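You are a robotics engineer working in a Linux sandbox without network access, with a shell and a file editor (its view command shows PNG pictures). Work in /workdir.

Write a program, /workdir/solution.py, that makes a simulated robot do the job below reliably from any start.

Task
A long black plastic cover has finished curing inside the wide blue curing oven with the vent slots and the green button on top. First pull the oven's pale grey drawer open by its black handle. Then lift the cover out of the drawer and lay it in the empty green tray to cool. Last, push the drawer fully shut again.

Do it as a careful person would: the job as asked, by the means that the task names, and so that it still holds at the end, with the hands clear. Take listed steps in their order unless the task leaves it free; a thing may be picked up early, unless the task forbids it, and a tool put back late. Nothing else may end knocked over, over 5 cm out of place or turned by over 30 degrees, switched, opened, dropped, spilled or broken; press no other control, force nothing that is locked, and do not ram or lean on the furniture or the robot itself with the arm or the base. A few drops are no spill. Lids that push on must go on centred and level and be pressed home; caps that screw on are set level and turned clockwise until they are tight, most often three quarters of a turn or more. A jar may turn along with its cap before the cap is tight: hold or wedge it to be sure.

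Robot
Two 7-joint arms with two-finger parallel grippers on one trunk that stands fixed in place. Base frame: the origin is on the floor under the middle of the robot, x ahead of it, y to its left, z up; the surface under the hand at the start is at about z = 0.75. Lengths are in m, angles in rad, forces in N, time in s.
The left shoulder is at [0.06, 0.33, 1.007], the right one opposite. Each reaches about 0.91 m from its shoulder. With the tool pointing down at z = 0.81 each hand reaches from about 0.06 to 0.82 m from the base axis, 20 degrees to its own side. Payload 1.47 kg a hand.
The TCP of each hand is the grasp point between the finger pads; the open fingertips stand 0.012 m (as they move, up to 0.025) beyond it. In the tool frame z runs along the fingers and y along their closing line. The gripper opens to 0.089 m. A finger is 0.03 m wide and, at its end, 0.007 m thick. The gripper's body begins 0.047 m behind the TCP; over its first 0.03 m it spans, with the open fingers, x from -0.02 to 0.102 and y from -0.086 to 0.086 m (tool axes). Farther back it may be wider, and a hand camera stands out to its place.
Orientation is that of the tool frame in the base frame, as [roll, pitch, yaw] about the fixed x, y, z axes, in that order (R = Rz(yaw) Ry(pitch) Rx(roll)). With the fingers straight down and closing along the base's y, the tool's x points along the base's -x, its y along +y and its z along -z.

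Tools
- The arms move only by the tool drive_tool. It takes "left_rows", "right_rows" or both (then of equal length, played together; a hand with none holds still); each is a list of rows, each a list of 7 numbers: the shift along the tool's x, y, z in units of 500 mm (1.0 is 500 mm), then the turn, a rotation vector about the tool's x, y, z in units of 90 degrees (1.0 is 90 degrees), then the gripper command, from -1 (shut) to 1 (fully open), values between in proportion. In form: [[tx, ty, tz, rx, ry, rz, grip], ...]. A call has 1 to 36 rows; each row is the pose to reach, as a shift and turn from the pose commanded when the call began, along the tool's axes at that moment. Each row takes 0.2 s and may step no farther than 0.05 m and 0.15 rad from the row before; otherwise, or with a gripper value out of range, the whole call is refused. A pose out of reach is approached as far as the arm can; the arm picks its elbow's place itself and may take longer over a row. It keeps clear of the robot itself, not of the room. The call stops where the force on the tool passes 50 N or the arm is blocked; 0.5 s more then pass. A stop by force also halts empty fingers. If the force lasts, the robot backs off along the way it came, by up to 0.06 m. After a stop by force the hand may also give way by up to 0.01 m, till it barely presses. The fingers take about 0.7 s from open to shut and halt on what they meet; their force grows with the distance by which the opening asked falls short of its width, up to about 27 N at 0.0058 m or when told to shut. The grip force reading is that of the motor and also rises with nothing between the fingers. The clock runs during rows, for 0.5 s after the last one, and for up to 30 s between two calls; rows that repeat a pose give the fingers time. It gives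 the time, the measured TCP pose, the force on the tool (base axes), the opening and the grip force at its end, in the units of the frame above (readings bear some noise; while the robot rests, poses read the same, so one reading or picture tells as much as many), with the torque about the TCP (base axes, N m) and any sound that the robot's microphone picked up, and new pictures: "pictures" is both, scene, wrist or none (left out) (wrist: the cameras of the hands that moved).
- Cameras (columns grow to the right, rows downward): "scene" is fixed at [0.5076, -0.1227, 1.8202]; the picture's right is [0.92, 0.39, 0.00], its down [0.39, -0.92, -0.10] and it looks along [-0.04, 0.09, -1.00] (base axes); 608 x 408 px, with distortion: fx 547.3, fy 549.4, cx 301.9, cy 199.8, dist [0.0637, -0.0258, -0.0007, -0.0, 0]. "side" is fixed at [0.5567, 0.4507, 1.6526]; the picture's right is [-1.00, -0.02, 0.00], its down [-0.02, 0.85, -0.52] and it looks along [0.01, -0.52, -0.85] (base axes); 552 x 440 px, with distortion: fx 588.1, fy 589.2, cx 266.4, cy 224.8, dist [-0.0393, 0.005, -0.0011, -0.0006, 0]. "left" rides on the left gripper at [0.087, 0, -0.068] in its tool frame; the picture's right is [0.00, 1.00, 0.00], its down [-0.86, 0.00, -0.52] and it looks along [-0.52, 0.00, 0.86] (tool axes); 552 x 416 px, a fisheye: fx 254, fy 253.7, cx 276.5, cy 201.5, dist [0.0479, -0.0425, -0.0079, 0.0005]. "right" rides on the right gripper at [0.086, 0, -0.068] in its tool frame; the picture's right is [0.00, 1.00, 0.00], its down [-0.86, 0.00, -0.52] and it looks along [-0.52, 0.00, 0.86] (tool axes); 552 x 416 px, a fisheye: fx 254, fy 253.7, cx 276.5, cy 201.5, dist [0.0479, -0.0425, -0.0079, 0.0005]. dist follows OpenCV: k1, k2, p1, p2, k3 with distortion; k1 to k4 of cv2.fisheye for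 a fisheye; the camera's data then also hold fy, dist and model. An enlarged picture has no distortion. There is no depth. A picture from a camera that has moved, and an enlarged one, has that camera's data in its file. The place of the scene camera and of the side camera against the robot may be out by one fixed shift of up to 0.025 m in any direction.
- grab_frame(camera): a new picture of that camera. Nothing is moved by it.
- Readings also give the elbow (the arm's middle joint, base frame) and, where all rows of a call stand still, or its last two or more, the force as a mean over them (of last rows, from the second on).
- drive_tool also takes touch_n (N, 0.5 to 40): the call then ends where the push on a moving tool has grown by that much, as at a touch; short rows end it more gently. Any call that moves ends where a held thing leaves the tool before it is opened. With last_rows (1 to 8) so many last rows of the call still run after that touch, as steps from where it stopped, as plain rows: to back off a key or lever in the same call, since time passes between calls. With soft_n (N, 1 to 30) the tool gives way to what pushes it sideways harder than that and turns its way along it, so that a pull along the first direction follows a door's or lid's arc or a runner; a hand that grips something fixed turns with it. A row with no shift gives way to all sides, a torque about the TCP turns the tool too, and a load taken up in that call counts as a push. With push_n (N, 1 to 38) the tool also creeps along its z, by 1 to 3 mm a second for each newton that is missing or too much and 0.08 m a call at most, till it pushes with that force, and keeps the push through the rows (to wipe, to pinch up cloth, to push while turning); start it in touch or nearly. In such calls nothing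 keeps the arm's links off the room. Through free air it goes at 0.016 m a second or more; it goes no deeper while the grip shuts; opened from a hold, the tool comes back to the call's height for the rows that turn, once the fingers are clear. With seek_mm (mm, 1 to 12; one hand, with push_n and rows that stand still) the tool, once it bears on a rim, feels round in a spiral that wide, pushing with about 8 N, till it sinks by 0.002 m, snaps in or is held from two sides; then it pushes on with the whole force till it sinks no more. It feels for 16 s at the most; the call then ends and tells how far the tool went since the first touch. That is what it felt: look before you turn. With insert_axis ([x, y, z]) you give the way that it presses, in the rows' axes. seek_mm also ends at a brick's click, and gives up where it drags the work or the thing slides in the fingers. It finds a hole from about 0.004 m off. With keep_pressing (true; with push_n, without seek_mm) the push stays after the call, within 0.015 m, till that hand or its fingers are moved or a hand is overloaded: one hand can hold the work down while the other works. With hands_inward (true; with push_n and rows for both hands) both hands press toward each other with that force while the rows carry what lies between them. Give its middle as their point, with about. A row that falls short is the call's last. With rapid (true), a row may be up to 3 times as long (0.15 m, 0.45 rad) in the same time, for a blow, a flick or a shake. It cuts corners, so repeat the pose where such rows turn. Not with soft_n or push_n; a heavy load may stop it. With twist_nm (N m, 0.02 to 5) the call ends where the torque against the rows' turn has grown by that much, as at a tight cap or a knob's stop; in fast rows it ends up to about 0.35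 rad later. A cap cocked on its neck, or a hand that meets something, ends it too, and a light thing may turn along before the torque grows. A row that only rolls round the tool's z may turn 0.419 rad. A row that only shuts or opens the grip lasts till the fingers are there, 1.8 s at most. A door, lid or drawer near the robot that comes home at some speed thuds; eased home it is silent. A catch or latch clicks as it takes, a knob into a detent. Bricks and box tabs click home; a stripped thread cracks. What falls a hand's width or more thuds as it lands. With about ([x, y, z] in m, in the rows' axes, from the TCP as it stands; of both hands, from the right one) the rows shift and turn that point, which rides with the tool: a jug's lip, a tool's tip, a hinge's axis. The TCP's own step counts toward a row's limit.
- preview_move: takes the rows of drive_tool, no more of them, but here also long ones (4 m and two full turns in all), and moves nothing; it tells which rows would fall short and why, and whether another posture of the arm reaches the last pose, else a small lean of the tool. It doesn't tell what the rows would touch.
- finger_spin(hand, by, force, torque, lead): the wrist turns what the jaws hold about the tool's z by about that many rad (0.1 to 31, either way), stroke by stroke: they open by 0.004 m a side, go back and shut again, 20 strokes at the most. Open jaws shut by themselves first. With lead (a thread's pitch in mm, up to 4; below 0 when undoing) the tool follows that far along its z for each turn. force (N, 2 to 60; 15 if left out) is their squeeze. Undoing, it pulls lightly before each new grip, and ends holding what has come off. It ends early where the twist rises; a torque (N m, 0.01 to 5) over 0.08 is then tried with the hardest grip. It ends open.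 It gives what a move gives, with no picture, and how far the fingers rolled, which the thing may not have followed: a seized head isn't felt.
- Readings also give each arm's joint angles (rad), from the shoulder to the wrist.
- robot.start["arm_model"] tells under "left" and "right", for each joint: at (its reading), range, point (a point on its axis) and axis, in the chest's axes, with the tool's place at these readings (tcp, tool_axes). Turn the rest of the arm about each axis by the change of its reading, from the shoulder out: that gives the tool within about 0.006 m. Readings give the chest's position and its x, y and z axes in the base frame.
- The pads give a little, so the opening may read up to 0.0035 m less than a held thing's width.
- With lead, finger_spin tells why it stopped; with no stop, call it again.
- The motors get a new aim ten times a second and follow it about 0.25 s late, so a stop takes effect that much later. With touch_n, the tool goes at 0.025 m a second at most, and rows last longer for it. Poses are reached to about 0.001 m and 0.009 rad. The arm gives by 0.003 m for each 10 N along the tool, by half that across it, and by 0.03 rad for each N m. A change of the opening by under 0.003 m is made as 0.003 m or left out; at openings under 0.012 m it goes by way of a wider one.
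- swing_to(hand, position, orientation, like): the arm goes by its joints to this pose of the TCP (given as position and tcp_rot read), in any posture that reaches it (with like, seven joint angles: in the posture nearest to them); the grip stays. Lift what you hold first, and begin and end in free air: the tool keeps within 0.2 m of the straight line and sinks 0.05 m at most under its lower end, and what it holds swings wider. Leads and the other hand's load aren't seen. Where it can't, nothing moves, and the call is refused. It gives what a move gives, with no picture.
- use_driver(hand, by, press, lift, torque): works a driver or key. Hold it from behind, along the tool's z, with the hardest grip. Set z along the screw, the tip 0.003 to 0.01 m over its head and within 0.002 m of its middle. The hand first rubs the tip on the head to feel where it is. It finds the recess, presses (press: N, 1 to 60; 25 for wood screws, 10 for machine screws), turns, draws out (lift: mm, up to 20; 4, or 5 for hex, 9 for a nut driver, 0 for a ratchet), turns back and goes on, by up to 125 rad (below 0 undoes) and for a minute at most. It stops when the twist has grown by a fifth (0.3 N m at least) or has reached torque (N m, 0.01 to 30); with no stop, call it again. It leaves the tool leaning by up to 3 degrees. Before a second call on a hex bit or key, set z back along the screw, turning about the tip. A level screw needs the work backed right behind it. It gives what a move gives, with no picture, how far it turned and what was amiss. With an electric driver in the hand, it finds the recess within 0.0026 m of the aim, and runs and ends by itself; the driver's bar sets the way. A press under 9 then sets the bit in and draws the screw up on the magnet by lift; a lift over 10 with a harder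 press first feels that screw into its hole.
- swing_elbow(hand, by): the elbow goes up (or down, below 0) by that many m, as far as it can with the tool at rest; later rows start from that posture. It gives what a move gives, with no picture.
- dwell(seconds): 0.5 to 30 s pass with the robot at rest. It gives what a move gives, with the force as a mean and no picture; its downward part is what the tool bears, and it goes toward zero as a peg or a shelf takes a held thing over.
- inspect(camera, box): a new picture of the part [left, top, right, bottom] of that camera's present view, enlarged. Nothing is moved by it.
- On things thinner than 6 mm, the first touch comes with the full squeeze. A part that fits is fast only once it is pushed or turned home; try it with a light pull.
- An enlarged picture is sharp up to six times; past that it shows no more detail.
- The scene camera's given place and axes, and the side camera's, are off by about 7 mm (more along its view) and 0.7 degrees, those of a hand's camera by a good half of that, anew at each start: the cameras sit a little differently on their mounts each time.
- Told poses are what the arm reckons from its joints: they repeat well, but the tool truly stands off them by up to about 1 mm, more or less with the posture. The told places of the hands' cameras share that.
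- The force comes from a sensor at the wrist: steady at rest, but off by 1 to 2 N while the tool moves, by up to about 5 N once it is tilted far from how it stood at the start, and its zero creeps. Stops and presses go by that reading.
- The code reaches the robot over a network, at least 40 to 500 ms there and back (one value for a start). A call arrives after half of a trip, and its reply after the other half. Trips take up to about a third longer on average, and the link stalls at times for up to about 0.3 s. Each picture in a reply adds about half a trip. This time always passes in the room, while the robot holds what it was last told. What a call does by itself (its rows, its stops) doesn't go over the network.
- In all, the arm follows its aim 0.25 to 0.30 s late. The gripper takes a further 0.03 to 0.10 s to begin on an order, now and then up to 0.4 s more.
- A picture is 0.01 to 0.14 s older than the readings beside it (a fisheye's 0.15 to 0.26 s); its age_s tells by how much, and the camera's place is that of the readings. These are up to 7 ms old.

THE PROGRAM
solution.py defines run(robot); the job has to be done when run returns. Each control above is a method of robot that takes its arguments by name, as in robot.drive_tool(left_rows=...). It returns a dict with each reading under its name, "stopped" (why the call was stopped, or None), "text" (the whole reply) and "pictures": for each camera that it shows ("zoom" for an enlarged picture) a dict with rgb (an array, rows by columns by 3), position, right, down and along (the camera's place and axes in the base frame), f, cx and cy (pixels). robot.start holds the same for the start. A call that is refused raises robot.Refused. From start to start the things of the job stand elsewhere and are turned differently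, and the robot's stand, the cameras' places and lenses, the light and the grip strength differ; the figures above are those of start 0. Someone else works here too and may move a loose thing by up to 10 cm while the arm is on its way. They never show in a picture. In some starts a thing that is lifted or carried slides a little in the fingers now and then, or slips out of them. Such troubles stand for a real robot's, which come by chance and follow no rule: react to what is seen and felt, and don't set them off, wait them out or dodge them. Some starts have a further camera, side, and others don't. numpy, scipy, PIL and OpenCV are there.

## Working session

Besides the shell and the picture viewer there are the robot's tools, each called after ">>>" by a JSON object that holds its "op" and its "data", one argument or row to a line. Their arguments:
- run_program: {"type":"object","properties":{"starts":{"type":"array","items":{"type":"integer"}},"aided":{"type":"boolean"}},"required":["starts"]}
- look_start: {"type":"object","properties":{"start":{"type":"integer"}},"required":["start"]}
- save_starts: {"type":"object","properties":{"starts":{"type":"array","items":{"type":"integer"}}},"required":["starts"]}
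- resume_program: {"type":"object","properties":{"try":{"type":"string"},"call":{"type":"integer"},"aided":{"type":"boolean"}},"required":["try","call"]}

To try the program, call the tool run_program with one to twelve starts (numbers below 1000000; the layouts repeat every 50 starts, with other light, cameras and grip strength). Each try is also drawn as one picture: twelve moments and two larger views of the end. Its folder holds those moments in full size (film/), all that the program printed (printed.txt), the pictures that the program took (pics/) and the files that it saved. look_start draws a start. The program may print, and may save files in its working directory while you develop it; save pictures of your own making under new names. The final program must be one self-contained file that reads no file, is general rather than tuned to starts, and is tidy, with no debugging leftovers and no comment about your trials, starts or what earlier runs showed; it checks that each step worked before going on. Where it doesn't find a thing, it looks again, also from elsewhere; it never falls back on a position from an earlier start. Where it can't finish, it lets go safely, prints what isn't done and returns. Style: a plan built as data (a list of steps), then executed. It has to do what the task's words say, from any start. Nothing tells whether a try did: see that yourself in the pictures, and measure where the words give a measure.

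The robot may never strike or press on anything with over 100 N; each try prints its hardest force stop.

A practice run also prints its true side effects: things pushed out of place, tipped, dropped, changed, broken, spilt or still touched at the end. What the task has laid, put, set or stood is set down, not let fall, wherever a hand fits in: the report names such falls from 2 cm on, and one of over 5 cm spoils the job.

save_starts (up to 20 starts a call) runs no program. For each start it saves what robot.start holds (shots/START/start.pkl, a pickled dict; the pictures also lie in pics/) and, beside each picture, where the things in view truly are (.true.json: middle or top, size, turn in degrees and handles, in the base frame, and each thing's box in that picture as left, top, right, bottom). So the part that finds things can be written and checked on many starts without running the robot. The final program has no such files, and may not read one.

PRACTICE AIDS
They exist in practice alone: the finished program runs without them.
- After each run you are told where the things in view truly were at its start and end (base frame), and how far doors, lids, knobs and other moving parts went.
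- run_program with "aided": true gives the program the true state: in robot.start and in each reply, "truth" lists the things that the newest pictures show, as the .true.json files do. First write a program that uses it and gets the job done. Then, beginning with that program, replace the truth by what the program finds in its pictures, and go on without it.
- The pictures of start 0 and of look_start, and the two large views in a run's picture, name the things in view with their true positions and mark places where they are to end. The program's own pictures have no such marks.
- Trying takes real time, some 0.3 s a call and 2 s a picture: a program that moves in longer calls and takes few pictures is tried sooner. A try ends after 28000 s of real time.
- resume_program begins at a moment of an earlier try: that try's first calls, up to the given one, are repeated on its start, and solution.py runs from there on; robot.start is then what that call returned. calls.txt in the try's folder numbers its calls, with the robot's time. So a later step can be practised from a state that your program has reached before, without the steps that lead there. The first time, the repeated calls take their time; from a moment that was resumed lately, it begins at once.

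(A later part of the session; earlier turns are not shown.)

View /workdir/dev/a.png

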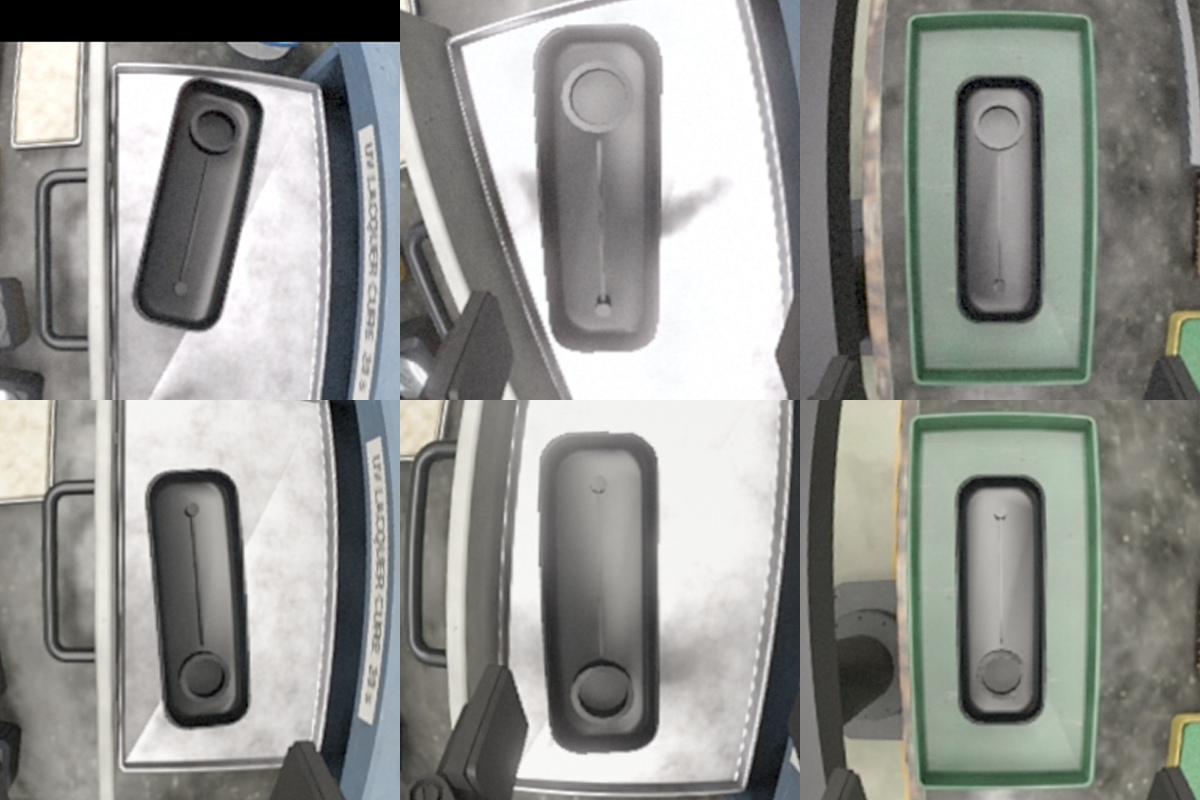

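```bash
cd /workdir && wc -l src/*.py && cat src/a_base.py && cat build.sh
```

```text
   75 src/a_base.py
  326 src/b_see.py
  244 src/c_plan.py
  477 src/d_act.py
   57 src/z_dev.py
 1179 total
"""Open the curing oven's drawer, lay the cover in the green tray, shut the drawer."""
import functools
import itertools
from dataclasses import dataclass, replace

import cv2
import numpy as np
from scipy.ndimage import map_coordinates
from scipy.spatial.transform import Rotation

X, Y, Z = np.eye(3)
BENCH = 0.75
FULL_OPENING = 0.0887


class Trouble(Exception):
    """A step did not work and cannot be retried any further."""


# ---------------------------------------------------------------- geometry

def unit(v):
    return v / (np.linalg.norm(v, axis=-1, keepdims=True) + 1e-12)


def turn(axis, degrees):
    return Rotation.from_rotvec(np.radians(degrees) * np.asarray(axis, float)).as_matrix()


def aim(fingers, across):
    """Tool axes with z along `fingers` and x as near to `across` as can be."""
    z = unit(np.asarray(fingers, float))
    x = unit(across - z * (across @ z))
    return np.c_[x, np.cross(z, x), z]


def placed(points, pose):
    """Points of a thing's own frame in the base frame; pose is (x, y, yaw), or many of them."""
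    pose = np.asarray(pose, float)[..., None, :]
    c, s = np.cos(pose[..., 2]), np.sin(pose[..., 2])
    x = c * points[:, 0] - s * points[:, 1] + pose[..., 0]
    y = s * points[:, 0] + c * points[:, 1] + pose[..., 1]
    return np.stack([x, y, np.broadcast_to(points[:, 2], x.shape)], -1)


def rectangle(half, pose):
    """Corners of a rectangle with these half sizes (x, y) at a pose."""
    return placed(np.r_[half, 0] * [(1, 1, 0), (1, -1, 0), (-1, -1, 0), (-1, 1, 0)], pose)


def box_edges(low, high, step=0.006):
    """Points along the twelve edges of a box."""
    ticks = [np.linspace(a, b, max(2, int(np.ceil((b - a) / step)) + 1)) for a, b in zip(low, high)]
    points = np.stack(np.meshgrid(*ticks, indexing="ij"), -1).reshape(-1, 3)
    return points[(np.isclose(points, low) | np.isclose(points, high)).sum(1) >= 2]


def tip_reach(opening):
    """How far the fingertips stand beyond the TCP at this opening."""
    return np.sqrt(0.055 ** 2 - (opening / 2 - 0.0089) ** 2) - 0.030


def gripper_boxes(opening):
    """Boxes round the two fingers, and round the rest of the gripper, in tool axes."""
    tip, half, link = tip_reach(opening), opening / 2, 0.053 + 0.39 * opening
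    fingers = [((-0.015, half, tip - 0.013), (0.015, half + 0.007, tip)),
               ((-0.016, half, tip - 0.045), (0.016, half + 0.0135, tip - 0.013))]
    body = [((-0.017, half, tip - 0.058), (0.017, half + 0.02, tip - 0.04)),
            ((-0.017, half, tip - 0.07), (0.017, (link + half + 0.02) / 2, tip - 0.055)),
            ((-0.008, half, tip - 0.09), (0.008, link, tip - 0.068)),
            ((-0.028, 0, -0.1), (0.028, 0.054, -0.044)),
            ((-0.039, 0, -0.2), (0.039, 0.054, -0.1)),
            ((-0.06, 0, -0.135), (0, 0.018, -0.083)),
            ((0.065, 0, -0.105), (0.11, 0.016, -0.048))]
    return [[box_edges(*box) * (1, side, 1) for box in part for side in (1, -1)] for part in (fingers, body)]
#!/bin/bash
cd /workdir; cat src/a_base.py src/b_see.py src/c_plan.py src/d_act.py > solution.py
[ "$1" = dev ] && cat src/z_dev.py >> solution.py
python3 -m py_compile solution.py && rm -rf __pycache__; wc -l solution.py
```

```bash
cd /workdir && cat src/c_plan.py
```

```text
# ---------------------------------------------------------------- planning grips and ways

SHOULDER = np.array([0.06, -0.33, 1.007])
ARM_LENGTH = 0.645
DOWN = np.c_[Y, X, -Z]


def stretch(position, axes):
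    """How far the right arm's wrist joint is from its shoulder in this tool pose."""
    wrist = position - 0.247 * axes[:, 2] - SHOULDER
    along = wrist @ axes[:, 2]
    return np.hypot(along, np.linalg.norm(wrist - along * axes[:, 2]) - 0.076)


def within_reach(position, axes):
    """The position, drawn level toward the shoulder as far as the arm needs."""
    while stretch(position, axes) > ARM_LENGTH - 0.008:
        position = position + 0.004 * unit((SHOULDER - position) * (1, 1, 0))
    return position


def clearances(points, solids):
    """Least distance from the points to each solid (frame, low corner, high corner, top); below 0 inside it."""
    distances = []
    for frame, low, high, top in solids:
        local = frame.local(np.atleast_2d(points))
        gap = np.c_[np.maximum(low - local[:, :2], local[:, :2] - high), local[:, 2] - top]
        distances.append((np.linalg.norm(gap.clip(0), axis=1) + gap.max(1).clip(None, 0)).min())
    return np.array(distances)


@functools.lru_cache(None)
def gripper_points(opening):
    return [np.vstack(part) for part in gripper_boxes(opening)]


def gripper_room(position, axes, opening, solids):
    """Clearances of the gripper; the fingers, which only nudge, are allowed nearer than its body."""
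    fingers, body = (part @ axes.T + position for part in gripper_points(round(opening, 3)))
    return np.minimum(clearances(fingers, solids) + 0.006, clearances(body, solids))


@dataclass
class Grip:
    """Fingers closing along a thing's x on something `width` wide at `spot`, their tips `depth` over its foot.

    They come down `opening` apart and `bias` off the middle. The hand leans about the closing line
    by `lean` and about the thing's length by `cant` (degrees).
    """
    spot: tuple
    width: float
    opening: float
    depth: float
    lean: float = 0.0
    cant: float = 0.0
    bias: float = 0.0

    def at(self, thing):
        """The TCP's position and axes for this grip on the thing."""
        canted = turn(Y, -self.cant)
        axes = canted @ turn(X, self.lean) @ DOWN
        lowest = (-0.015 * np.clip(self.lean / 15, -1, 1), 0, tip_reach(self.width))
        position = np.array([self.spot[0] + self.bias, self.spot[1], 0.015]) - axes @ lowest
        tips = np.array([(x, y * (w / 2 + 0.007), tip_reach(w))
                         for x in (-0.015, 0.015) for y in (-1, 1) for w in (self.opening, self.width)])
        position += canted[:, 2] * (self.depth - (tips @ axes.T + position)[:, 2].min()) / canted[2, 2]
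        return thing.point(*position), thing.axes @ axes

    def settled(self):
        """The same hold once the thing has lined up with the pads and lies flat."""
        return replace(self, cant=0.0, bias=0.0, opening=self.width)

    def pose_under(self, hand):
        """The pose of the thing that the hand holds in this grip."""
        yaw = np.arctan2(hand.axes[1, 1], hand.axes[0, 1])
        offset = self.settled().at(Thing(None, np.array([0, 0, yaw])))[0]
        return np.r_[(hand.position - offset)[:2], yaw]

    @property
    def release(self):
        """The opening that frees the thing."""
        return max(self.width + 0.008, 0.02)


def pinches(kind):
    """Ways to take an open shell by one of its long walls, each with a cost."""
    for side, lean, cant, shift in itertools.product((-1, 1), range(-20, 56, 5), np.arange(-15, 23, 2.5), (-0.02, 0, 0.02)):
        pries = cant * side > 0
        yield ((cant / 10) ** 2 * (2.5 if pries else 1) + (lean / 35) ** 2 + (shift / 0.04) ** 2,
               Grip((side * (kind.width / 2 - 0.001), shift), 0.003, 0.022, 0.005, lean, cant))


def straddles(kind):
    """Ways to take a thing across its width, each with a cost."""
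    gaps = (0.003, 0.006, 0.009)
    shifts = (0, -0.015, -0.03) if kind.length > 0.1 else (0,)
    depth = max(0.002, kind.height - 0.032)
    for lean, near, far, shift in itertools.product(range(0, 51, 5), gaps, gaps, shifts):
        yield ((lean / 30) ** 2 + (0.003 / near) ** 2 + (0.003 / far) ** 2 + (shift / 0.02) ** 2,
               Grip((0, shift), kind.width, kind.width + near + far, depth, lean, bias=(far - near) / 2))


def best_grip(options, thing, goal, solids):
    """The cheapest grip that is in reach and clear of the solids, both at the thing and at its goal."""
    ranked = []
    for cost, grip in options:
        position, axes = grip.at(thing)
        reach = max(stretch(position, axes), stretch(position + 0.04 * Z, axes) - 0.003)
        if reach < ARM_LENGTH - 0.002:
            reach = max(reach, stretch(*grip.settled().at(goal)))
            ranked.append((cost + (max(0, reach - 0.625) / 0.015) ** 2, grip))
    best, least = None, np.inf
    for cost, grip in sorted(ranked, key=lambda entry: entry[0]):
        if cost > least:
            break
        room = gripper_room(*grip.at(thing), grip.opening, solids)
        if room.min() > 0.005:
            room = np.r_[room, gripper_room(*grip.settled().at(goal), grip.release, solids) + 0.004]
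            cost += (((0.016 - room).clip(0) / 0.006) ** 2).sum()
            if cost < least:
                best, least = grip, cost
    return best


def way_out(cover, grip, oven, walls):
    """Hand poses that take the held cover to where the walls leave it room, and then up over them."""
    position, axes = grip.settled().at(cover)
    shell = box_edges((-0.035, -0.09, 0), (0.035, 0.09, cover.kind.height), 0.02)
    held = (placed(shell + cover.foot * Z, cover.pose) - position) @ axes
    position = grip.at(cover)[0] + 0.02 * Z
    askew = np.degrees(oven.pose[2] - cover.pose[2])
    options = []
    for shift, straighten, cant in itertools.product(np.arange(-0.09, 0.041, 0.005), (0, 0.5, 1), {grip.cant, 0.0}):
        axes = turn(Z, straighten * askew) @ replace(grip, cant=cant).at(cover)[1]
        low = position + shift * oven.axes[:, 0]
        room = min(*clearances(held @ axes.T + low, walls), *gripper_room(low, axes, grip.width, walls))
        over = [max(0, stretch(low + rise * Z, axes) - ARM_LENGTH + 0.004) for rise in (0, 0.09)]
        cost = 20 * max(0, 0.008 - room) - min(room, 0.025) + 10 * over[0] + 0.5 * over[1]
        options.append((cost + 0.03 * abs(shift) + 2e-5 * straighten * abs(askew), low, axes))
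    _, low, axes = min(options, key=lambda option: option[0])
    for tilt in range(0, 26, 5):
        tilted = turn(oven.axes[:, 1], -tilt) @ axes
        high = np.r_[low[:2], BENCH + PLATE_TOP + 0.035 - (held @ tilted.T)[:, 2].min()]
        if stretch(high, tilted) < ARM_LENGTH - 0.004:
            break
    return (low, axes), (high, tilted)


# ---------------------------------------------------------------- making room for the drawer

WANTED_TRAVEL = 0.155
UNDER_HANDLE = 0.04
SPAN = 0.07


def free_travel(oven, thing):
    """How far the drawer can come out before its front or its handle meets the thing."""
    rim = oven.local(thing.rim())
    fronts = [(PLATE_HALF, PLATE_FRONT)] + [(HANDLE_HALF, -HANDLE_BAR / 2)] * (thing.kind.height > UNDER_HANDLE)
    return min(front - rim[abs(rim[:, 1]) < half + 0.003, 0].max(initial=-1) for half, front in fronts) - 0.004


def squared(thing, yaw):
    """The thing turned, by the least angle, till it looks as it would at `yaw`."""
    period = np.radians(thing.kind.period)
    return replace(thing, pose=np.r_[thing.pose[:2], yaw + period * np.round((thing.pose[2] - yaw) / period)])


def best_route(bench, thing, heights, ends, extra=0.0):
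    """Cost, three points and lift of the straight or right-angled route that is lowest, barest and shortest."""
    start = np.broadcast_to(thing.pose[:2], ends.shape)
    bends = [(start + ends) / 2, np.c_[ends[:, 0], start[:, 1]], np.c_[start[:, 0], ends[:, 1]]]
    routes = np.array([np.stack([start, bend, ends], 1) for bend in bends])
    legs = np.diff(routes, axis=2)
    points = routes[:, :, :2] + np.linspace(0, 1, 30).reshape(-1, 1, 1, 1, 1) * legs
    away = np.minimum(*(np.linalg.norm(points - end[:, None], axis=-1) for end in (start, ends))) > 0.007
    cells = bench.index(points)
    crossed = away * bench.under(heights, thing.kind.footprint + 0.001, thing.axes)[cells[..., 0], cells[..., 1]]
    lifts = crossed.max((0, 3)) + 0.012
    costs = (np.linalg.norm(legs, axis=3) * (2 + 10 * (crossed > 0).mean(0))).sum(2) + 10 * lifts + extra
    best = np.unravel_index(costs.argmin(), costs.shape)
    return costs[best], routes[best], lifts[best]


def parking(bench, thing, others, zones):
    """The cheapest bare place in reach outside the zones: its cost, its pose and the ground covered on the way.

    A zone is given by its corners and the height up to which a thing may stay in it.
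    """
    heights, banned = bench.heights(others), np.zeros(bench.clutter.shape, np.float32)
    for corners, height in zones:
        if thing.kind.height > height:
            bench.paint(banned, corners, 1)
    footprint = thing.kind.footprint
    fits = bench.under(heights, footprint + 0.002, thing.axes) == 0
    spare = cv2.distanceTransform(fits.astype(np.uint8), cv2.DIST_L2, 3) * bench.CELL
    fits &= bench.under(banned, footprint[:1] + 0.004, thing.axes) == 0
    fits &= np.linalg.norm(bench.cells - SHOULDER[:2], axis=2) < max(0.69, np.linalg.norm(thing.pose[:2] - SHOULDER[:2]))
    if not fits.any():
        return np.inf, thing.pose, []
    nearest = np.linalg.norm(bench.cells[fits] - thing.pose[:2], axis=1).argsort()
    chosen = np.r_[nearest[:600], nearest[600:5000:7]]
    cost, route, _ = best_route(bench, thing, heights, bench.cells[fits][chosen], 40 * (0.008 - spare[fits][chosen]).clip(0))
    poses = np.c_[route, np.full(3, thing.pose[2])]
    return cost, poses[2], [(np.vstack(rectangle(half + 0.002, poses[leg:leg + 2])), 0) for half in footprint for leg in (0, 1)]


def after(things, moves):
    return [replace(thing, pose=moves.get(index, thing.pose)) for index, thing in enumerate(things)]


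def clear_away(bench, things, index, zones, yaw, neighbours=()):
    """Cost and moves {index: pose}, in order, that take one thing out of the zones; neighbours may give way first."""
    options = []
    for ousted in (group for count in range(len(neighbours) + 1) for group in itertools.combinations(neighbours, count)):
        others = [thing for i, thing in enumerate(things) if i != index and i not in ousted]
        cost, pose, ground = parking(bench, squared(things[index], yaw), others, zones)
        moves = {}
        for i in ousted:
            more, move = clear_away(bench, after(things, moves), i, zones + ground, yaw)
            cost, moves = cost + more, {**moves, **move}
        options.append((cost + 0.25, {**moves, index: pose}))
    return min(options, key=lambda option: option[0])


def make_room(bench, things, oven):
    """The moves (thing, pose) that best trade the drawer's travel against handling other things."""
    least, best = np.inf, {}
    for travel, cost in ((0.165, 0.0), (WANTED_TRAVEL, 0.3), (0.145, 2.0), (0.135, 4.0)):
        zones = [(rectangle((travel - PLATE_FRONT, PLATE_HALF), oven.pose), 0),
                 (rectangle((travel + 0.09, HANDLE_HALF), oven.pose), UNDER_HANDLE)]
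        moves = {}
        for index in sorted(range(len(things)), key=lambda i: -things[i].pose[1]):
            loose = [i for i, thing in enumerate(things) if thing.kind.width < SPAN and i not in moves]
            if cost < least and index in loose and free_travel(oven, things[index]) < travel:
                gaps = clearances(things[index].corners(), [things[i].solid() for i in loose])
                neighbours = [i for i, gap in zip(loose, gaps) if gap < 0.05 and i != index]
                more, extra = clear_away(bench, after(things, moves), index, zones, oven.pose[2], neighbours)
                cost, moves = cost + more, {**moves, **extra}
        if cost < least:
            least, best = cost, moves
    return [(things[index], pose) for index, pose in best.items()]
```

```bash
cd /workdir && cat src/d_act.py
```

```text
# ---------------------------------------------------------------- the hands

CRUISE = 0.92
HOVER = 0.11
OVERHEAD = turn(X, 20) @ DOWN
FORWARD = turn(Y, -38) @ aim(-Z, -X)
SIDELONG = turn(X, -68) @ aim(-Z, -Y)


class Miss(Trouble):
    """One attempt went wrong in a way that another look and another attempt can mend."""


class Blocked(Miss):
    """The fingers could not get round what they were to grip."""


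class Hand:
    """One arm, moved along straight lines."""

    def __init__(self, robot, side):
        self.robot, self.side, self.reply = robot, side, robot.start
        self.opening = FULL_OPENING
        self.mount = np.zeros(6)

    @property
    def position(self):
        return np.array(self.reply[self.side + "_position"])

    @property
    def axes(self):
        return Rotation.from_euler("xyz", self.reply[self.side + "_tcp_rot"]).as_matrix()

    @property
    def width(self):
        return self.reply[self.side + "_width"]

    def drive(self, position=None, axes=None, opening=None, step=0.035, settle=0, **options):
        """Go straight to a pose; returns why the move was stopped, or None."""
        position = self.position if position is None else position
        axes = self.axes if axes is None else axes
        self.opening = self.opening if opening is None else min(opening, FULL_OPENING)
        grip = float(2 * self.opening / FULL_OPENING - 1)
        while True:
            shift = (position - self.position) @ self.axes
            twist = Rotation.from_matrix(self.axes.T @ axes).as_rotvec()
            count = int(max(np.linalg.norm(shift) / step, np.linalg.norm(twist) / 0.12)) + 1
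            shares = [min(1, row / count) for row in range(1, count + settle + 1)]
            rows = [[*map(float, share * np.r_[shift / 0.5, twist / (np.pi / 2)]), grip] for share in shares[:36]]
            before = self.position
            self.reply = self.robot.drive_tool(**{self.side + "_rows": rows}, **options)
            if self.reply["stopped"] or count <= 36 or np.linalg.norm(self.position - before) < 0.01:
                return self.reply["stopped"]

    def move(self, position=None, axes=None, opening=None, **options):
        """A move through free air, which has to arrive."""
        stopped = self.drive(position, axes, opening, **options)
        if stopped:
            raise Miss(stopped)
        if position is not None and np.linalg.norm(self.position - position) > 0.015:
            raise Miss("the hand did not get where it was sent")

    def feel(self, position, axes=None, force=5):
        """Creep toward a pose till something is touched; returns how far short of it the hand is."""
        way = unit(position - self.position)
        self.drive(position, axes, step=0.005, touch_n=force)
        return (position - self.position) @ way

    def rise(self, height):
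        if self.position[2] < height - 0.005:
            self.move(within_reach(np.r_[self.position[:2], height], self.axes))

    def travel(self, position, axes, opening=None):
        """Go to a pose over the top of everything on the bench."""
        position = within_reach(position, axes)
        if np.linalg.norm((position - self.position)[:2]) > 0.03:
            self.rise(CRUISE)
        if position[2] < CRUISE - 0.015:
            self.move(within_reach(np.r_[position[:2], np.clip(self.position[2], CRUISE, 0.95)], axes), axes, opening)
        self.move(position, axes, opening, settle=2)

    def view(self):
        picture = self.robot.grab_frame(camera=self.side)
        return View({**self.reply, "pictures": picture["pictures"]}, self.side, self.mount)

    def look_from(self, position, axes):
        self.travel(position, axes, FULL_OPENING)
        return self.view()

    def holds(self, width):
        return self.opening == 0 and width / 2 < self.width < width + 0.008

    def check_hold(self, width):
        if not self.holds(width):
            raise Miss("the thing slipped out of the fingers")

    def carry(self, position, axes, width, step=0.02, **options):
        self.move(position, axes, step=step, **options)
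        self.check_hold(width)

    def let_go(self):
        """Set down whatever is held, open the fingers a little and rise clear."""
        self.drive(settle=3)
        if self.opening == 0 and self.width > 0.0015:
            self.feel(np.r_[self.position[:2], BENCH + 0.02])
            self.drive(opening=max(self.width + 0.01, 0.02), settle=2)
        self.drive(within_reach(np.r_[self.position[:2], max(self.position[2], CRUISE)], self.axes), step=0.015)


# ---------------------------------------------------------------- the job

OVEN_LOOKOUTS = [(0.58, -0.07, 1.02), (0.55, -0.3, 1.02), (0.5, 0.13, 1.02), (0.42, -0.07, 1.05)]
BENCH_LOOKOUTS = [(-0.14, -0.2), (-0.34, -0.14), (-0.32, 0.1), (-0.15, 0.02)]
ROUGH_SPANS = (0.012, 0.009, 0.006, 0.004, 0.003, 0.002)
ALL_WAYS = range(-100, 80, 10)


class Job:
    """What is known about the bench, and the steps that work on it."""

    def __init__(self, robot):
        self.hand, self.watcher = Hand(robot, "right"), Hand(robot, "left")
        self.oven = self.tray = self.cover = self.bench = None
        self.things, self.views, self.homes = [], [], {}
        self.cover_grips = [pinches, straddles]
        self.drawn = 0.0

    # ---- looking

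    def spot(self, x, y=0.0):
        """The pose of a place given in the oven's frame."""
        return np.r_[self.oven.point(x, y)[:2], self.oven.pose[2]]

    def look_down(self, x, y):
        """A view from over a place given in the oven's frame."""
        return self.hand.look_from(self.oven.point(x, y, 0.23), self.oven.axes @ OVERHEAD)

    def find_oven(self):
        hand = self.hand
        for x, y, z in OVEN_LOOKOUTS:
            hand.mount[:] = 0
            views = [hand.look_from(np.array([x, y, z]), turn(Y, 10) @ FORWARD)]
            for oven in search(views, OVEN, (x + 0.22, y, 0), (0.2, 0.24), range(-20, 21, 5), step=0.01):
                views.append(hand.look_from(oven.point(-0.09, 0, 0.17), oven.axes @ FORWARD))
                refine(views, [oven], [oven.pose, hand.mount], ROUGH_SPANS)
                if match(views, OVEN, oven.pose[None], BENCH, 0.004)[0] > 0.6:
                    return oven, views
        raise Trouble("the oven was not found")

    def find_tray(self):
        views = self.views
        for x, y in [(-0.42, 0.1), (-0.45, 0.25), (-0.45, -0.1), (-0.45, -0.3)]:
            for tray in search(views, TRAY, self.spot(x, y), (0.16, 0.22), ALL_WAYS, step=0.014):
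                return tray
            views = [self.look_down(x, y - 0.05), self.watcher.view()]
        raise Trouble("the green tray was not found")

    def find_cover(self):
        """Look for the cover in the drawer, in the tray and on the bench, first where it was last."""
        pan = self.spot((PLATE_BACK + PAN_BACK) / 2 - self.drawn)
        places = [(pan, (0.065, 0.09), BENCH + PAN_FLOOR, lookout) for lookout in ((-0.11, -0.07), (-0.15, 0.02))]
        for x, y in (self.oven.local(self.tray.point())[:2], (-0.28, 0.08), (-0.28, -0.15)):
            places.append((self.spot(x, y), (0.15, 0.16), BENCH + TRAY_FLOOR, (x, y - 0.07)))
        if self.cover:
            places.sort(key=lambda place: np.hypot(*(self.cover.pose - place[0])[:2]))
        views = []
        for middle, reach, foot, lookout in places:
            views = views[-1:] + [self.look_down(*lookout)]
            for cover in search(views, COVER, middle, reach, ALL_WAYS, foot):
                refine(views, [cover], [cover.pose])
                return cover
        raise Trouble("the cover was not found")

    def sight(self, thing, views, reach):
        """Update the thing's pose if the views show it within `reach` of where it was last known."""
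        kind = thing.kind
        yaws = [yaw for yaw in range(-90, 90, 10) if abs(yaw) <= (kind.period / 2 if reach > 0.03 else 10)]
        taken = [other.solid() for other in self.others(thing) if kind is not COVER]
        step = 0.012 if kind is TRAY else 0.007
        for found in search(views, kind, thing.pose, (reach, reach), yaws, thing.foot, step, count=3, trust=0.15):
            if (clearances(found.point(), taken) > 0.01).all():
                refine(views, [found], [found.pose])
                thing.pose = found.pose
                return True
        return False

    def find_again(self, thing):
        """Look from three sides for a thing round its last known place; it is taken to have turned least."""
        x, y, _ = self.oven.local(thing.point())
        views = [self.look_down(x + dx, y + dy) for dx, dy in ((0.03, -0.15), (-0.09, -0.03), (0, -0.05))]
        if not self.sight(thing, views, 0.14):
            raise Trouble(f"the {thing.kind.name} was not found again")
        period = np.radians(thing.kind.period)
        thing.pose[2] -= period * np.round((thing.pose[2] - self.homes[thing][2]) / period)

    def look_at_drawer(self):
        """Measure by its front plate how far the drawer stands out; unseen, it stays as it was felt."""
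        oven = self.oven
        for x, y in ((-0.09, 0), (-0.13, -0.06)):
            views = [self.hand.look_from(oven.point(x - self.drawn, y, 0.17), oven.axes @ FORWARD)]
            for plate in search(views, DRAWER, self.spot(-TRAVEL / 2), (TRAVEL / 2 + 0.01, 0), (0,), step=0.004):
                refine(views, [plate], [plate.pose])
                self.drawn = -oven.local(plate.point())[0]
                return

    # ---- what stands where

    def others(self, thing):
        return [other for other in self.things if other is not thing]

    def walls(self):
        """The oven and, with all the space in front of it, the drawer's front plate."""
        return [(self.oven, (OVEN_FRONT, -OVEN_HALF - 0.005), (OVEN_BACK, OVEN_HALF + 0.005), OVEN_TOP + 0.004),
                (self.oven, (-1, -PLATE_HALF), (PLATE_BACK - self.drawn, PLATE_HALF), PLATE_TOP + 0.001)]

    def solids(self, without):
        """Everything that the gripper has to keep off, but for one thing."""
        drawer = [(PLATE_FRONT, PLATE_BACK, PLATE_HALF, PLATE_TOP + 0.001),
                  (-HANDLE_BAR / 2, PLATE_FRONT, HANDLE_HALF, HANDLE_Z + HANDLE_BAR / 2),
                  (PLATE_BACK, PLATE_BACK + 0.008, PAN_HALF, PAN_LIP + 0.004),
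                  (PAN_BACK - 0.008, PAN_BACK, PAN_HALF, PAN_LIP + 0.004)]
        x, y = TRAY.width / 2, TRAY.length / 2
        return (self.walls()[:1]
                + [(self.oven, (front - self.drawn, -half), (back - self.drawn, half), top) for front, back, half, top in drawer]
                + [(self.tray, (s * x - 0.006, -y), (s * x + 0.006, y), TRAY.height) for s in (-1, 1)]
                + [(self.tray, (-x, s * y - 0.006), (x, s * y + 0.006), TRAY.height) for s in (-1, 1)]
                + [thing.solid() for thing in self.others(without) if thing is not self.tray])

    def bed(self):
        """The cover as it is to lie in the tray."""
        return Thing(COVER, self.tray.pose.copy(), BENCH + TRAY_FLOOR)

    def in_tray(self, cover):
        corners = abs(self.tray.local(cover.corners(-0.006)))[:, :2]
        return (corners < (TRAY.width / 2 - 0.008, TRAY.length / 2 - 0.008)).all()

    # ---- handling

    def choose_grip(self, thing, families, goal):
        for family in families:
            grip = best_grip(family(thing.kind), thing, goal, self.solids(thing))
            if grip:
                return grip
        raise Trouble(f"no clear grip on the {thing.kind.name} is in reach")

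    def take(self, thing, families, goal, attempt):
        """Grip a thing that is to go to `goal`, after a last look from just above; returns the grip."""
        hand, name = self.hand, thing.kind.name
        for _ in range(4):
            grip, before = self.choose_grip(thing, families, goal), thing.pose.copy()
            position, axes = grip.at(thing)
            view = hand.look_from(position + HOVER * Z - 0.015 * self.oven.axes[:, 0], axes)
            if not self.sight(thing, [view], 0.014):
                raise Miss(f"the {name} is not where it was")
            if np.hypot(*(thing.pose - before)[:2]) < 0.005 and abs(thing.pose[2] - before[2]) < 0.08:
                break
        position, axes = grip.at(thing)
        position = position + (0, 0.0015, -0.0015)[attempt % 3] * thing.axes[:, 0]
        hand.move(within_reach(position + HOVER * Z, axes), axes, grip.opening, settle=1)
        hand.move(position + 0.05 * Z, axes, step=0.02, settle=1)
        if hand.feel(position, axes) > 0.005 + 0.002 * min(attempt, 2):
            raise Blocked(f"the fingers met something on their way down to the {name}")
        hand.move(opening=0, settle=2)
        if not hand.holds(grip.width):
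            raise Miss(f"the fingers missed the {name}")
        return grip

    def set_down(self, goal, grip, slack):
        """Lower the held thing till it rests and let go; False, still holding it, if it rests over `slack` too high."""
        hand = self.hand
        position, axes = grip.settled().at(goal)
        if hand.position[2] > position[2] + 0.05:
            hand.carry(position + 0.045 * Z, axes, grip.width)
        short = hand.feel(position - 0.012 * Z, axes) - 0.012
        if short > 0.006 and hand.holds(grip.width):
            short = hand.feel(position - 0.012 * Z, axes, 9) - 0.012
        hand.check_hold(grip.width)
        if short > slack:
            return False
        hand.move(opening=grip.release, settle=2)
        hand.move(within_reach(np.r_[hand.position[:2], position[2] + HOVER], axes), step=0.015)
        return True

    def lift_out(self, cover, grip):
        """Raise the held cover out of the drawer, or off whatever it lies on."""
        hand = self.hand
        position, axes = grip.at(cover)
        way = [(position + 0.02 * Z, axes), (position + (BENCH + PLATE_TOP + 0.04 - cover.foot) * Z, axes)]
        if self.oven.local(cover.point())[0] > PLATE_BACK - self.drawn:
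            way[1:] = way_out(cover, grip, self.oven, self.walls())
        for position, axes in way:
            hand.carry(position, axes, grip.width, 0.005, touch_n=12)

    def lay_in_tray(self, grip):
        """Carry the held cover over the tray, which the other hand's camera watches, and set it down."""
        hand = self.hand
        height = max(hand.position[2], BENCH + PLATE_TOP + 0.055)
        for _ in range(4):
            position, axes = grip.settled().at(self.bed())
            hand.carry(within_reach(np.r_[position[:2], height], axes), axes, grip.width, 0.03)
            before = self.tray.pose.copy()
            self.sight(self.tray, [self.watcher.view()], 0.13)
            if np.hypot(*(self.tray.pose - before)[:2]) < 0.015 and self.set_down(self.bed(), grip, 0.018):
                return
            hand.rise(height)
        raise Miss("the cover does not rest on the tray's floor")

    # ---- the steps; each is told how many attempts at it have failed

    def survey(self, attempt):
        """Find the oven, the tray and the things in front of the drawer; learn both cameras' mounts."""
        hand, watcher = self.hand, self.watcher
        watcher.drive(np.array([0.38, 0.45, 1.1]), SIDELONG)
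        self.oven, slanted = self.find_oven()
        self.views = [self.look_down(x, y) for x, y in BENCH_LOOKOUTS]
        refine(slanted + self.views, [self.oven], [self.oven.pose, hand.mount], ROUGH_SPANS)
        self.tray = self.find_tray()
        self.things = [self.tray] + search(self.views, BOARD, self.spot(-0.38, -0.05), (0.14, 0.2), ALL_WAYS, step=0.012)
        found = [thing for kind in (PAD, SPONGE, BRUSH) for thing in search(self.views, kind, self.spot(-0.2), (0.16, 0.26), ALL_WAYS[::2])]
        for thing in found + search(self.views, LAMP, self.spot(-0.2), (0.16, 0.24), range(-45, 45, 15), step=0.006, count=4):
            if clearances(thing.point(), [other.solid() for other in self.things]).min() > 0.015:
                self.things.append(thing)
        everything = [self.oven] + self.things
        refine(slanted + self.views, everything, [thing.pose for thing in everything] + [hand.mount])
        self.homes = {thing: thing.pose.copy() for thing in self.things}
        self.bench = BenchMap(self.views, self.things, self.oven)
        watcher.drive(self.tray.point() + (0, 0.3, 0.33), SIDELONG, settle=2)
        refine([watcher.view()], [self.tray], [watcher.mount], ROUGH_SPANS)

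    def relocate(self, attempt, thing, pose, tolerance):
        """Carry a thing, low over the bench, to a pose, unless it is already that near to it."""
        hand, name, goal = self.hand, thing.kind.name, replace(thing, pose=pose)
        if attempt:
            self.find_again(thing)
        if np.linalg.norm(thing.corners() - goal.corners(), axis=1).max() < tolerance:
            return
        if clearances(goal.rim(), self.solids(thing)).min() < 0 or free_travel(self.oven, goal) < self.drawn:
            raise Trouble(f"the place for the {name} is not free")
        grip = self.take(thing, [straddles], goal, attempt)
        carried = squared(replace(goal, pose=np.r_[grip.pose_under(hand)[:2], pose[2]]), self.oven.pose[2])
        _, route, lift = best_route(self.bench, carried, self.bench.heights(self.others(thing)), pose[None, :2])
        try:
            for waypoint, step in zip(np.c_[route, (carried.pose[2], carried.pose[2], pose[2])], (0.01, 0.02, 0.02)):
                position, axes = grip.settled().at(replace(goal, pose=waypoint))
                hand.carry(position + lift * Z, axes, grip.width, step)
            if not self.set_down(goal, grip, 0.03):
                raise Miss(f"the {name} does not rest on the bench there")
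        finally:
            thing.pose = grip.pose_under(hand)
        hand.move(opening=FULL_OPENING, settle=2)
        if not self.sight(thing, [hand.view()], 0.02) or np.linalg.norm(thing.corners() - goal.corners(), axis=1).max() > 0.015:
            raise Miss(f"the {name} is not where it was put")

    def open_drawer(self, attempt):
        hand, oven = self.hand, self.oven
        room = min(free_travel(oven, thing) for thing in self.things)
        travel = min(TRAVEL + 0.02, max(room, min(WANTED_TRAVEL, room + 0.04)))
        if attempt:
            self.look_at_drawer()
        handle = oven.point(-self.drawn, 0, HANDLE_Z)
        for tilt in range(35, 61, 5):
            axes = oven.axes @ turn(Y, -tilt) @ DOWN
            if stretch(handle - 0.013 * axes[:, 2], axes) < ARM_LENGTH - 0.01:
                break
        hand.travel(handle - 0.08 * axes[:, 2], axes, 0.028)
        hand.move(handle - 0.045 * axes[:, 2], axes, step=0.02)
        try:
            if hand.feel(handle - 0.013 * axes[:, 2], axes, 8) > 0.005:
                raise Miss("the fingers met something on their way to the handle")
            hand.drive(opening=0, settle=3, soft_n=4)
            if not hand.holds(HANDLE_BAR):
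                raise Miss("the fingers missed the handle")
            start = hand.position
            hand.feel(start - (travel - self.drawn) * oven.axes[:, 0], axes, 14 + 3 * attempt)
            self.drawn += (start - hand.position) @ oven.axes[:, 0]
            gripped = hand.holds(HANDLE_BAR)
        finally:
            hand.drive(opening=0.023, settle=1)
            hand.drive(hand.position - 0.07 * axes[:, 2], step=0.02)
        if not gripped or self.drawn < min(travel, TRAVEL) - 0.01 * (1 + attempt):
            raise Miss("the drawer did not come out far enough")

    def move_cover(self, attempt):
        hand = self.hand
        cover = self.cover = self.find_cover()
        if not self.in_tray(cover):
            try:
                grip = self.take(cover, self.cover_grips, self.bed(), attempt)
            except Blocked:
                self.cover_grips.reverse()
                raise
            try:
                self.lift_out(cover, grip)
                self.lay_in_tray(grip)
            finally:
                cover.pose = grip.pose_under(hand)
            self.cover = self.find_cover()
        if not self.sight(self.tray, [hand.view(), self.watcher.view()], 0.13):
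            self.find_again(self.tray)
        if not self.in_tray(self.cover):
            raise Miss("the cover does not lie inside the tray")

    def shut_drawer(self, attempt):
        hand, oven = self.hand, self.oven
        axes = oven.axes @ turn(Y, -45) @ DOWN

        def against(out):
            return oven.point(PLATE_FRONT - out - 0.005, 0, 0.069) - tip_reach(0) * axes[:, 2]

        self.look_at_drawer()
        hand.travel(against(self.drawn + 0.025) + 0.04 * Z, axes, 0)
        hand.move(against(self.drawn + 0.012), axes, step=0.015)
        felt = self.drawn = max(0, hand.feel(against(-0.014), axes, 12 + 3 * attempt) - 0.014)
        hand.move(hand.position - 0.04 * oven.axes[:, 0] + 0.05 * Z, step=0.02)
        self.look_at_drawer()
        if max(felt, self.drawn) > 0.005:
            raise Miss("the drawer is not fully shut")

    def withdraw(self, attempt):
        self.hand.travel(np.array([0.45, -0.3, 1.03]), DOWN, FULL_OPENING)


# ---------------------------------------------------------------- the plan

@dataclass
class Step:
    """One step of the plan; where it is `vital` and fails, the steps after it are left undone."""
    text: str
    action: object
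    arguments: tuple = ()
    vital: bool = False
    attempts: int = 7


def make_plan(job):
    moves = make_room(job.bench, job.things, job.oven)
    aside = [Step(f"set the {thing.kind.name} aside", job.relocate, (thing, pose, 0.005)) for thing, pose in moves]
    back = [Step(f"put the {thing.kind.name} back", job.relocate, (thing, job.homes[thing], 0.012)) for thing, _ in moves]
    return [*aside,
            Step("pull the drawer open", job.open_drawer, vital=True, attempts=4),
            Step("lay the cover in the green tray", job.move_cover, vital=True),
            Step("push the drawer shut", job.shut_drawer, attempts=4),
            *reversed(back),
            Step("take the hand clear", job.withdraw)]


def perform(job, step):
    """Try a step till it has worked; after a failed attempt the hand is empty and clear."""
    for attempt in range(step.attempts):
        try:
            step.action(attempt, *step.arguments)
            return True
        except (Trouble, ValueError, job.hand.robot.Refused) as trouble:
            print(f"{step.text}: {trouble}")
            job.hand.let_go()
            if not isinstance(trouble, Miss):
                break
    return False


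def execute(job, plan):
    for index, step in enumerate(plan):
        if not perform(job, step):
            for undone in plan[index:] if step.vital else [step]:
                print("Not done:", undone.text)
            if step.vital:
                return


def run(robot):
    job = Job(robot)
    if perform(job, Step("look over the bench", job.survey, attempts=2)):
        execute(job, make_plan(job))
    else:
        print("Not done: the drawer was not opened and the cover was not moved")
```

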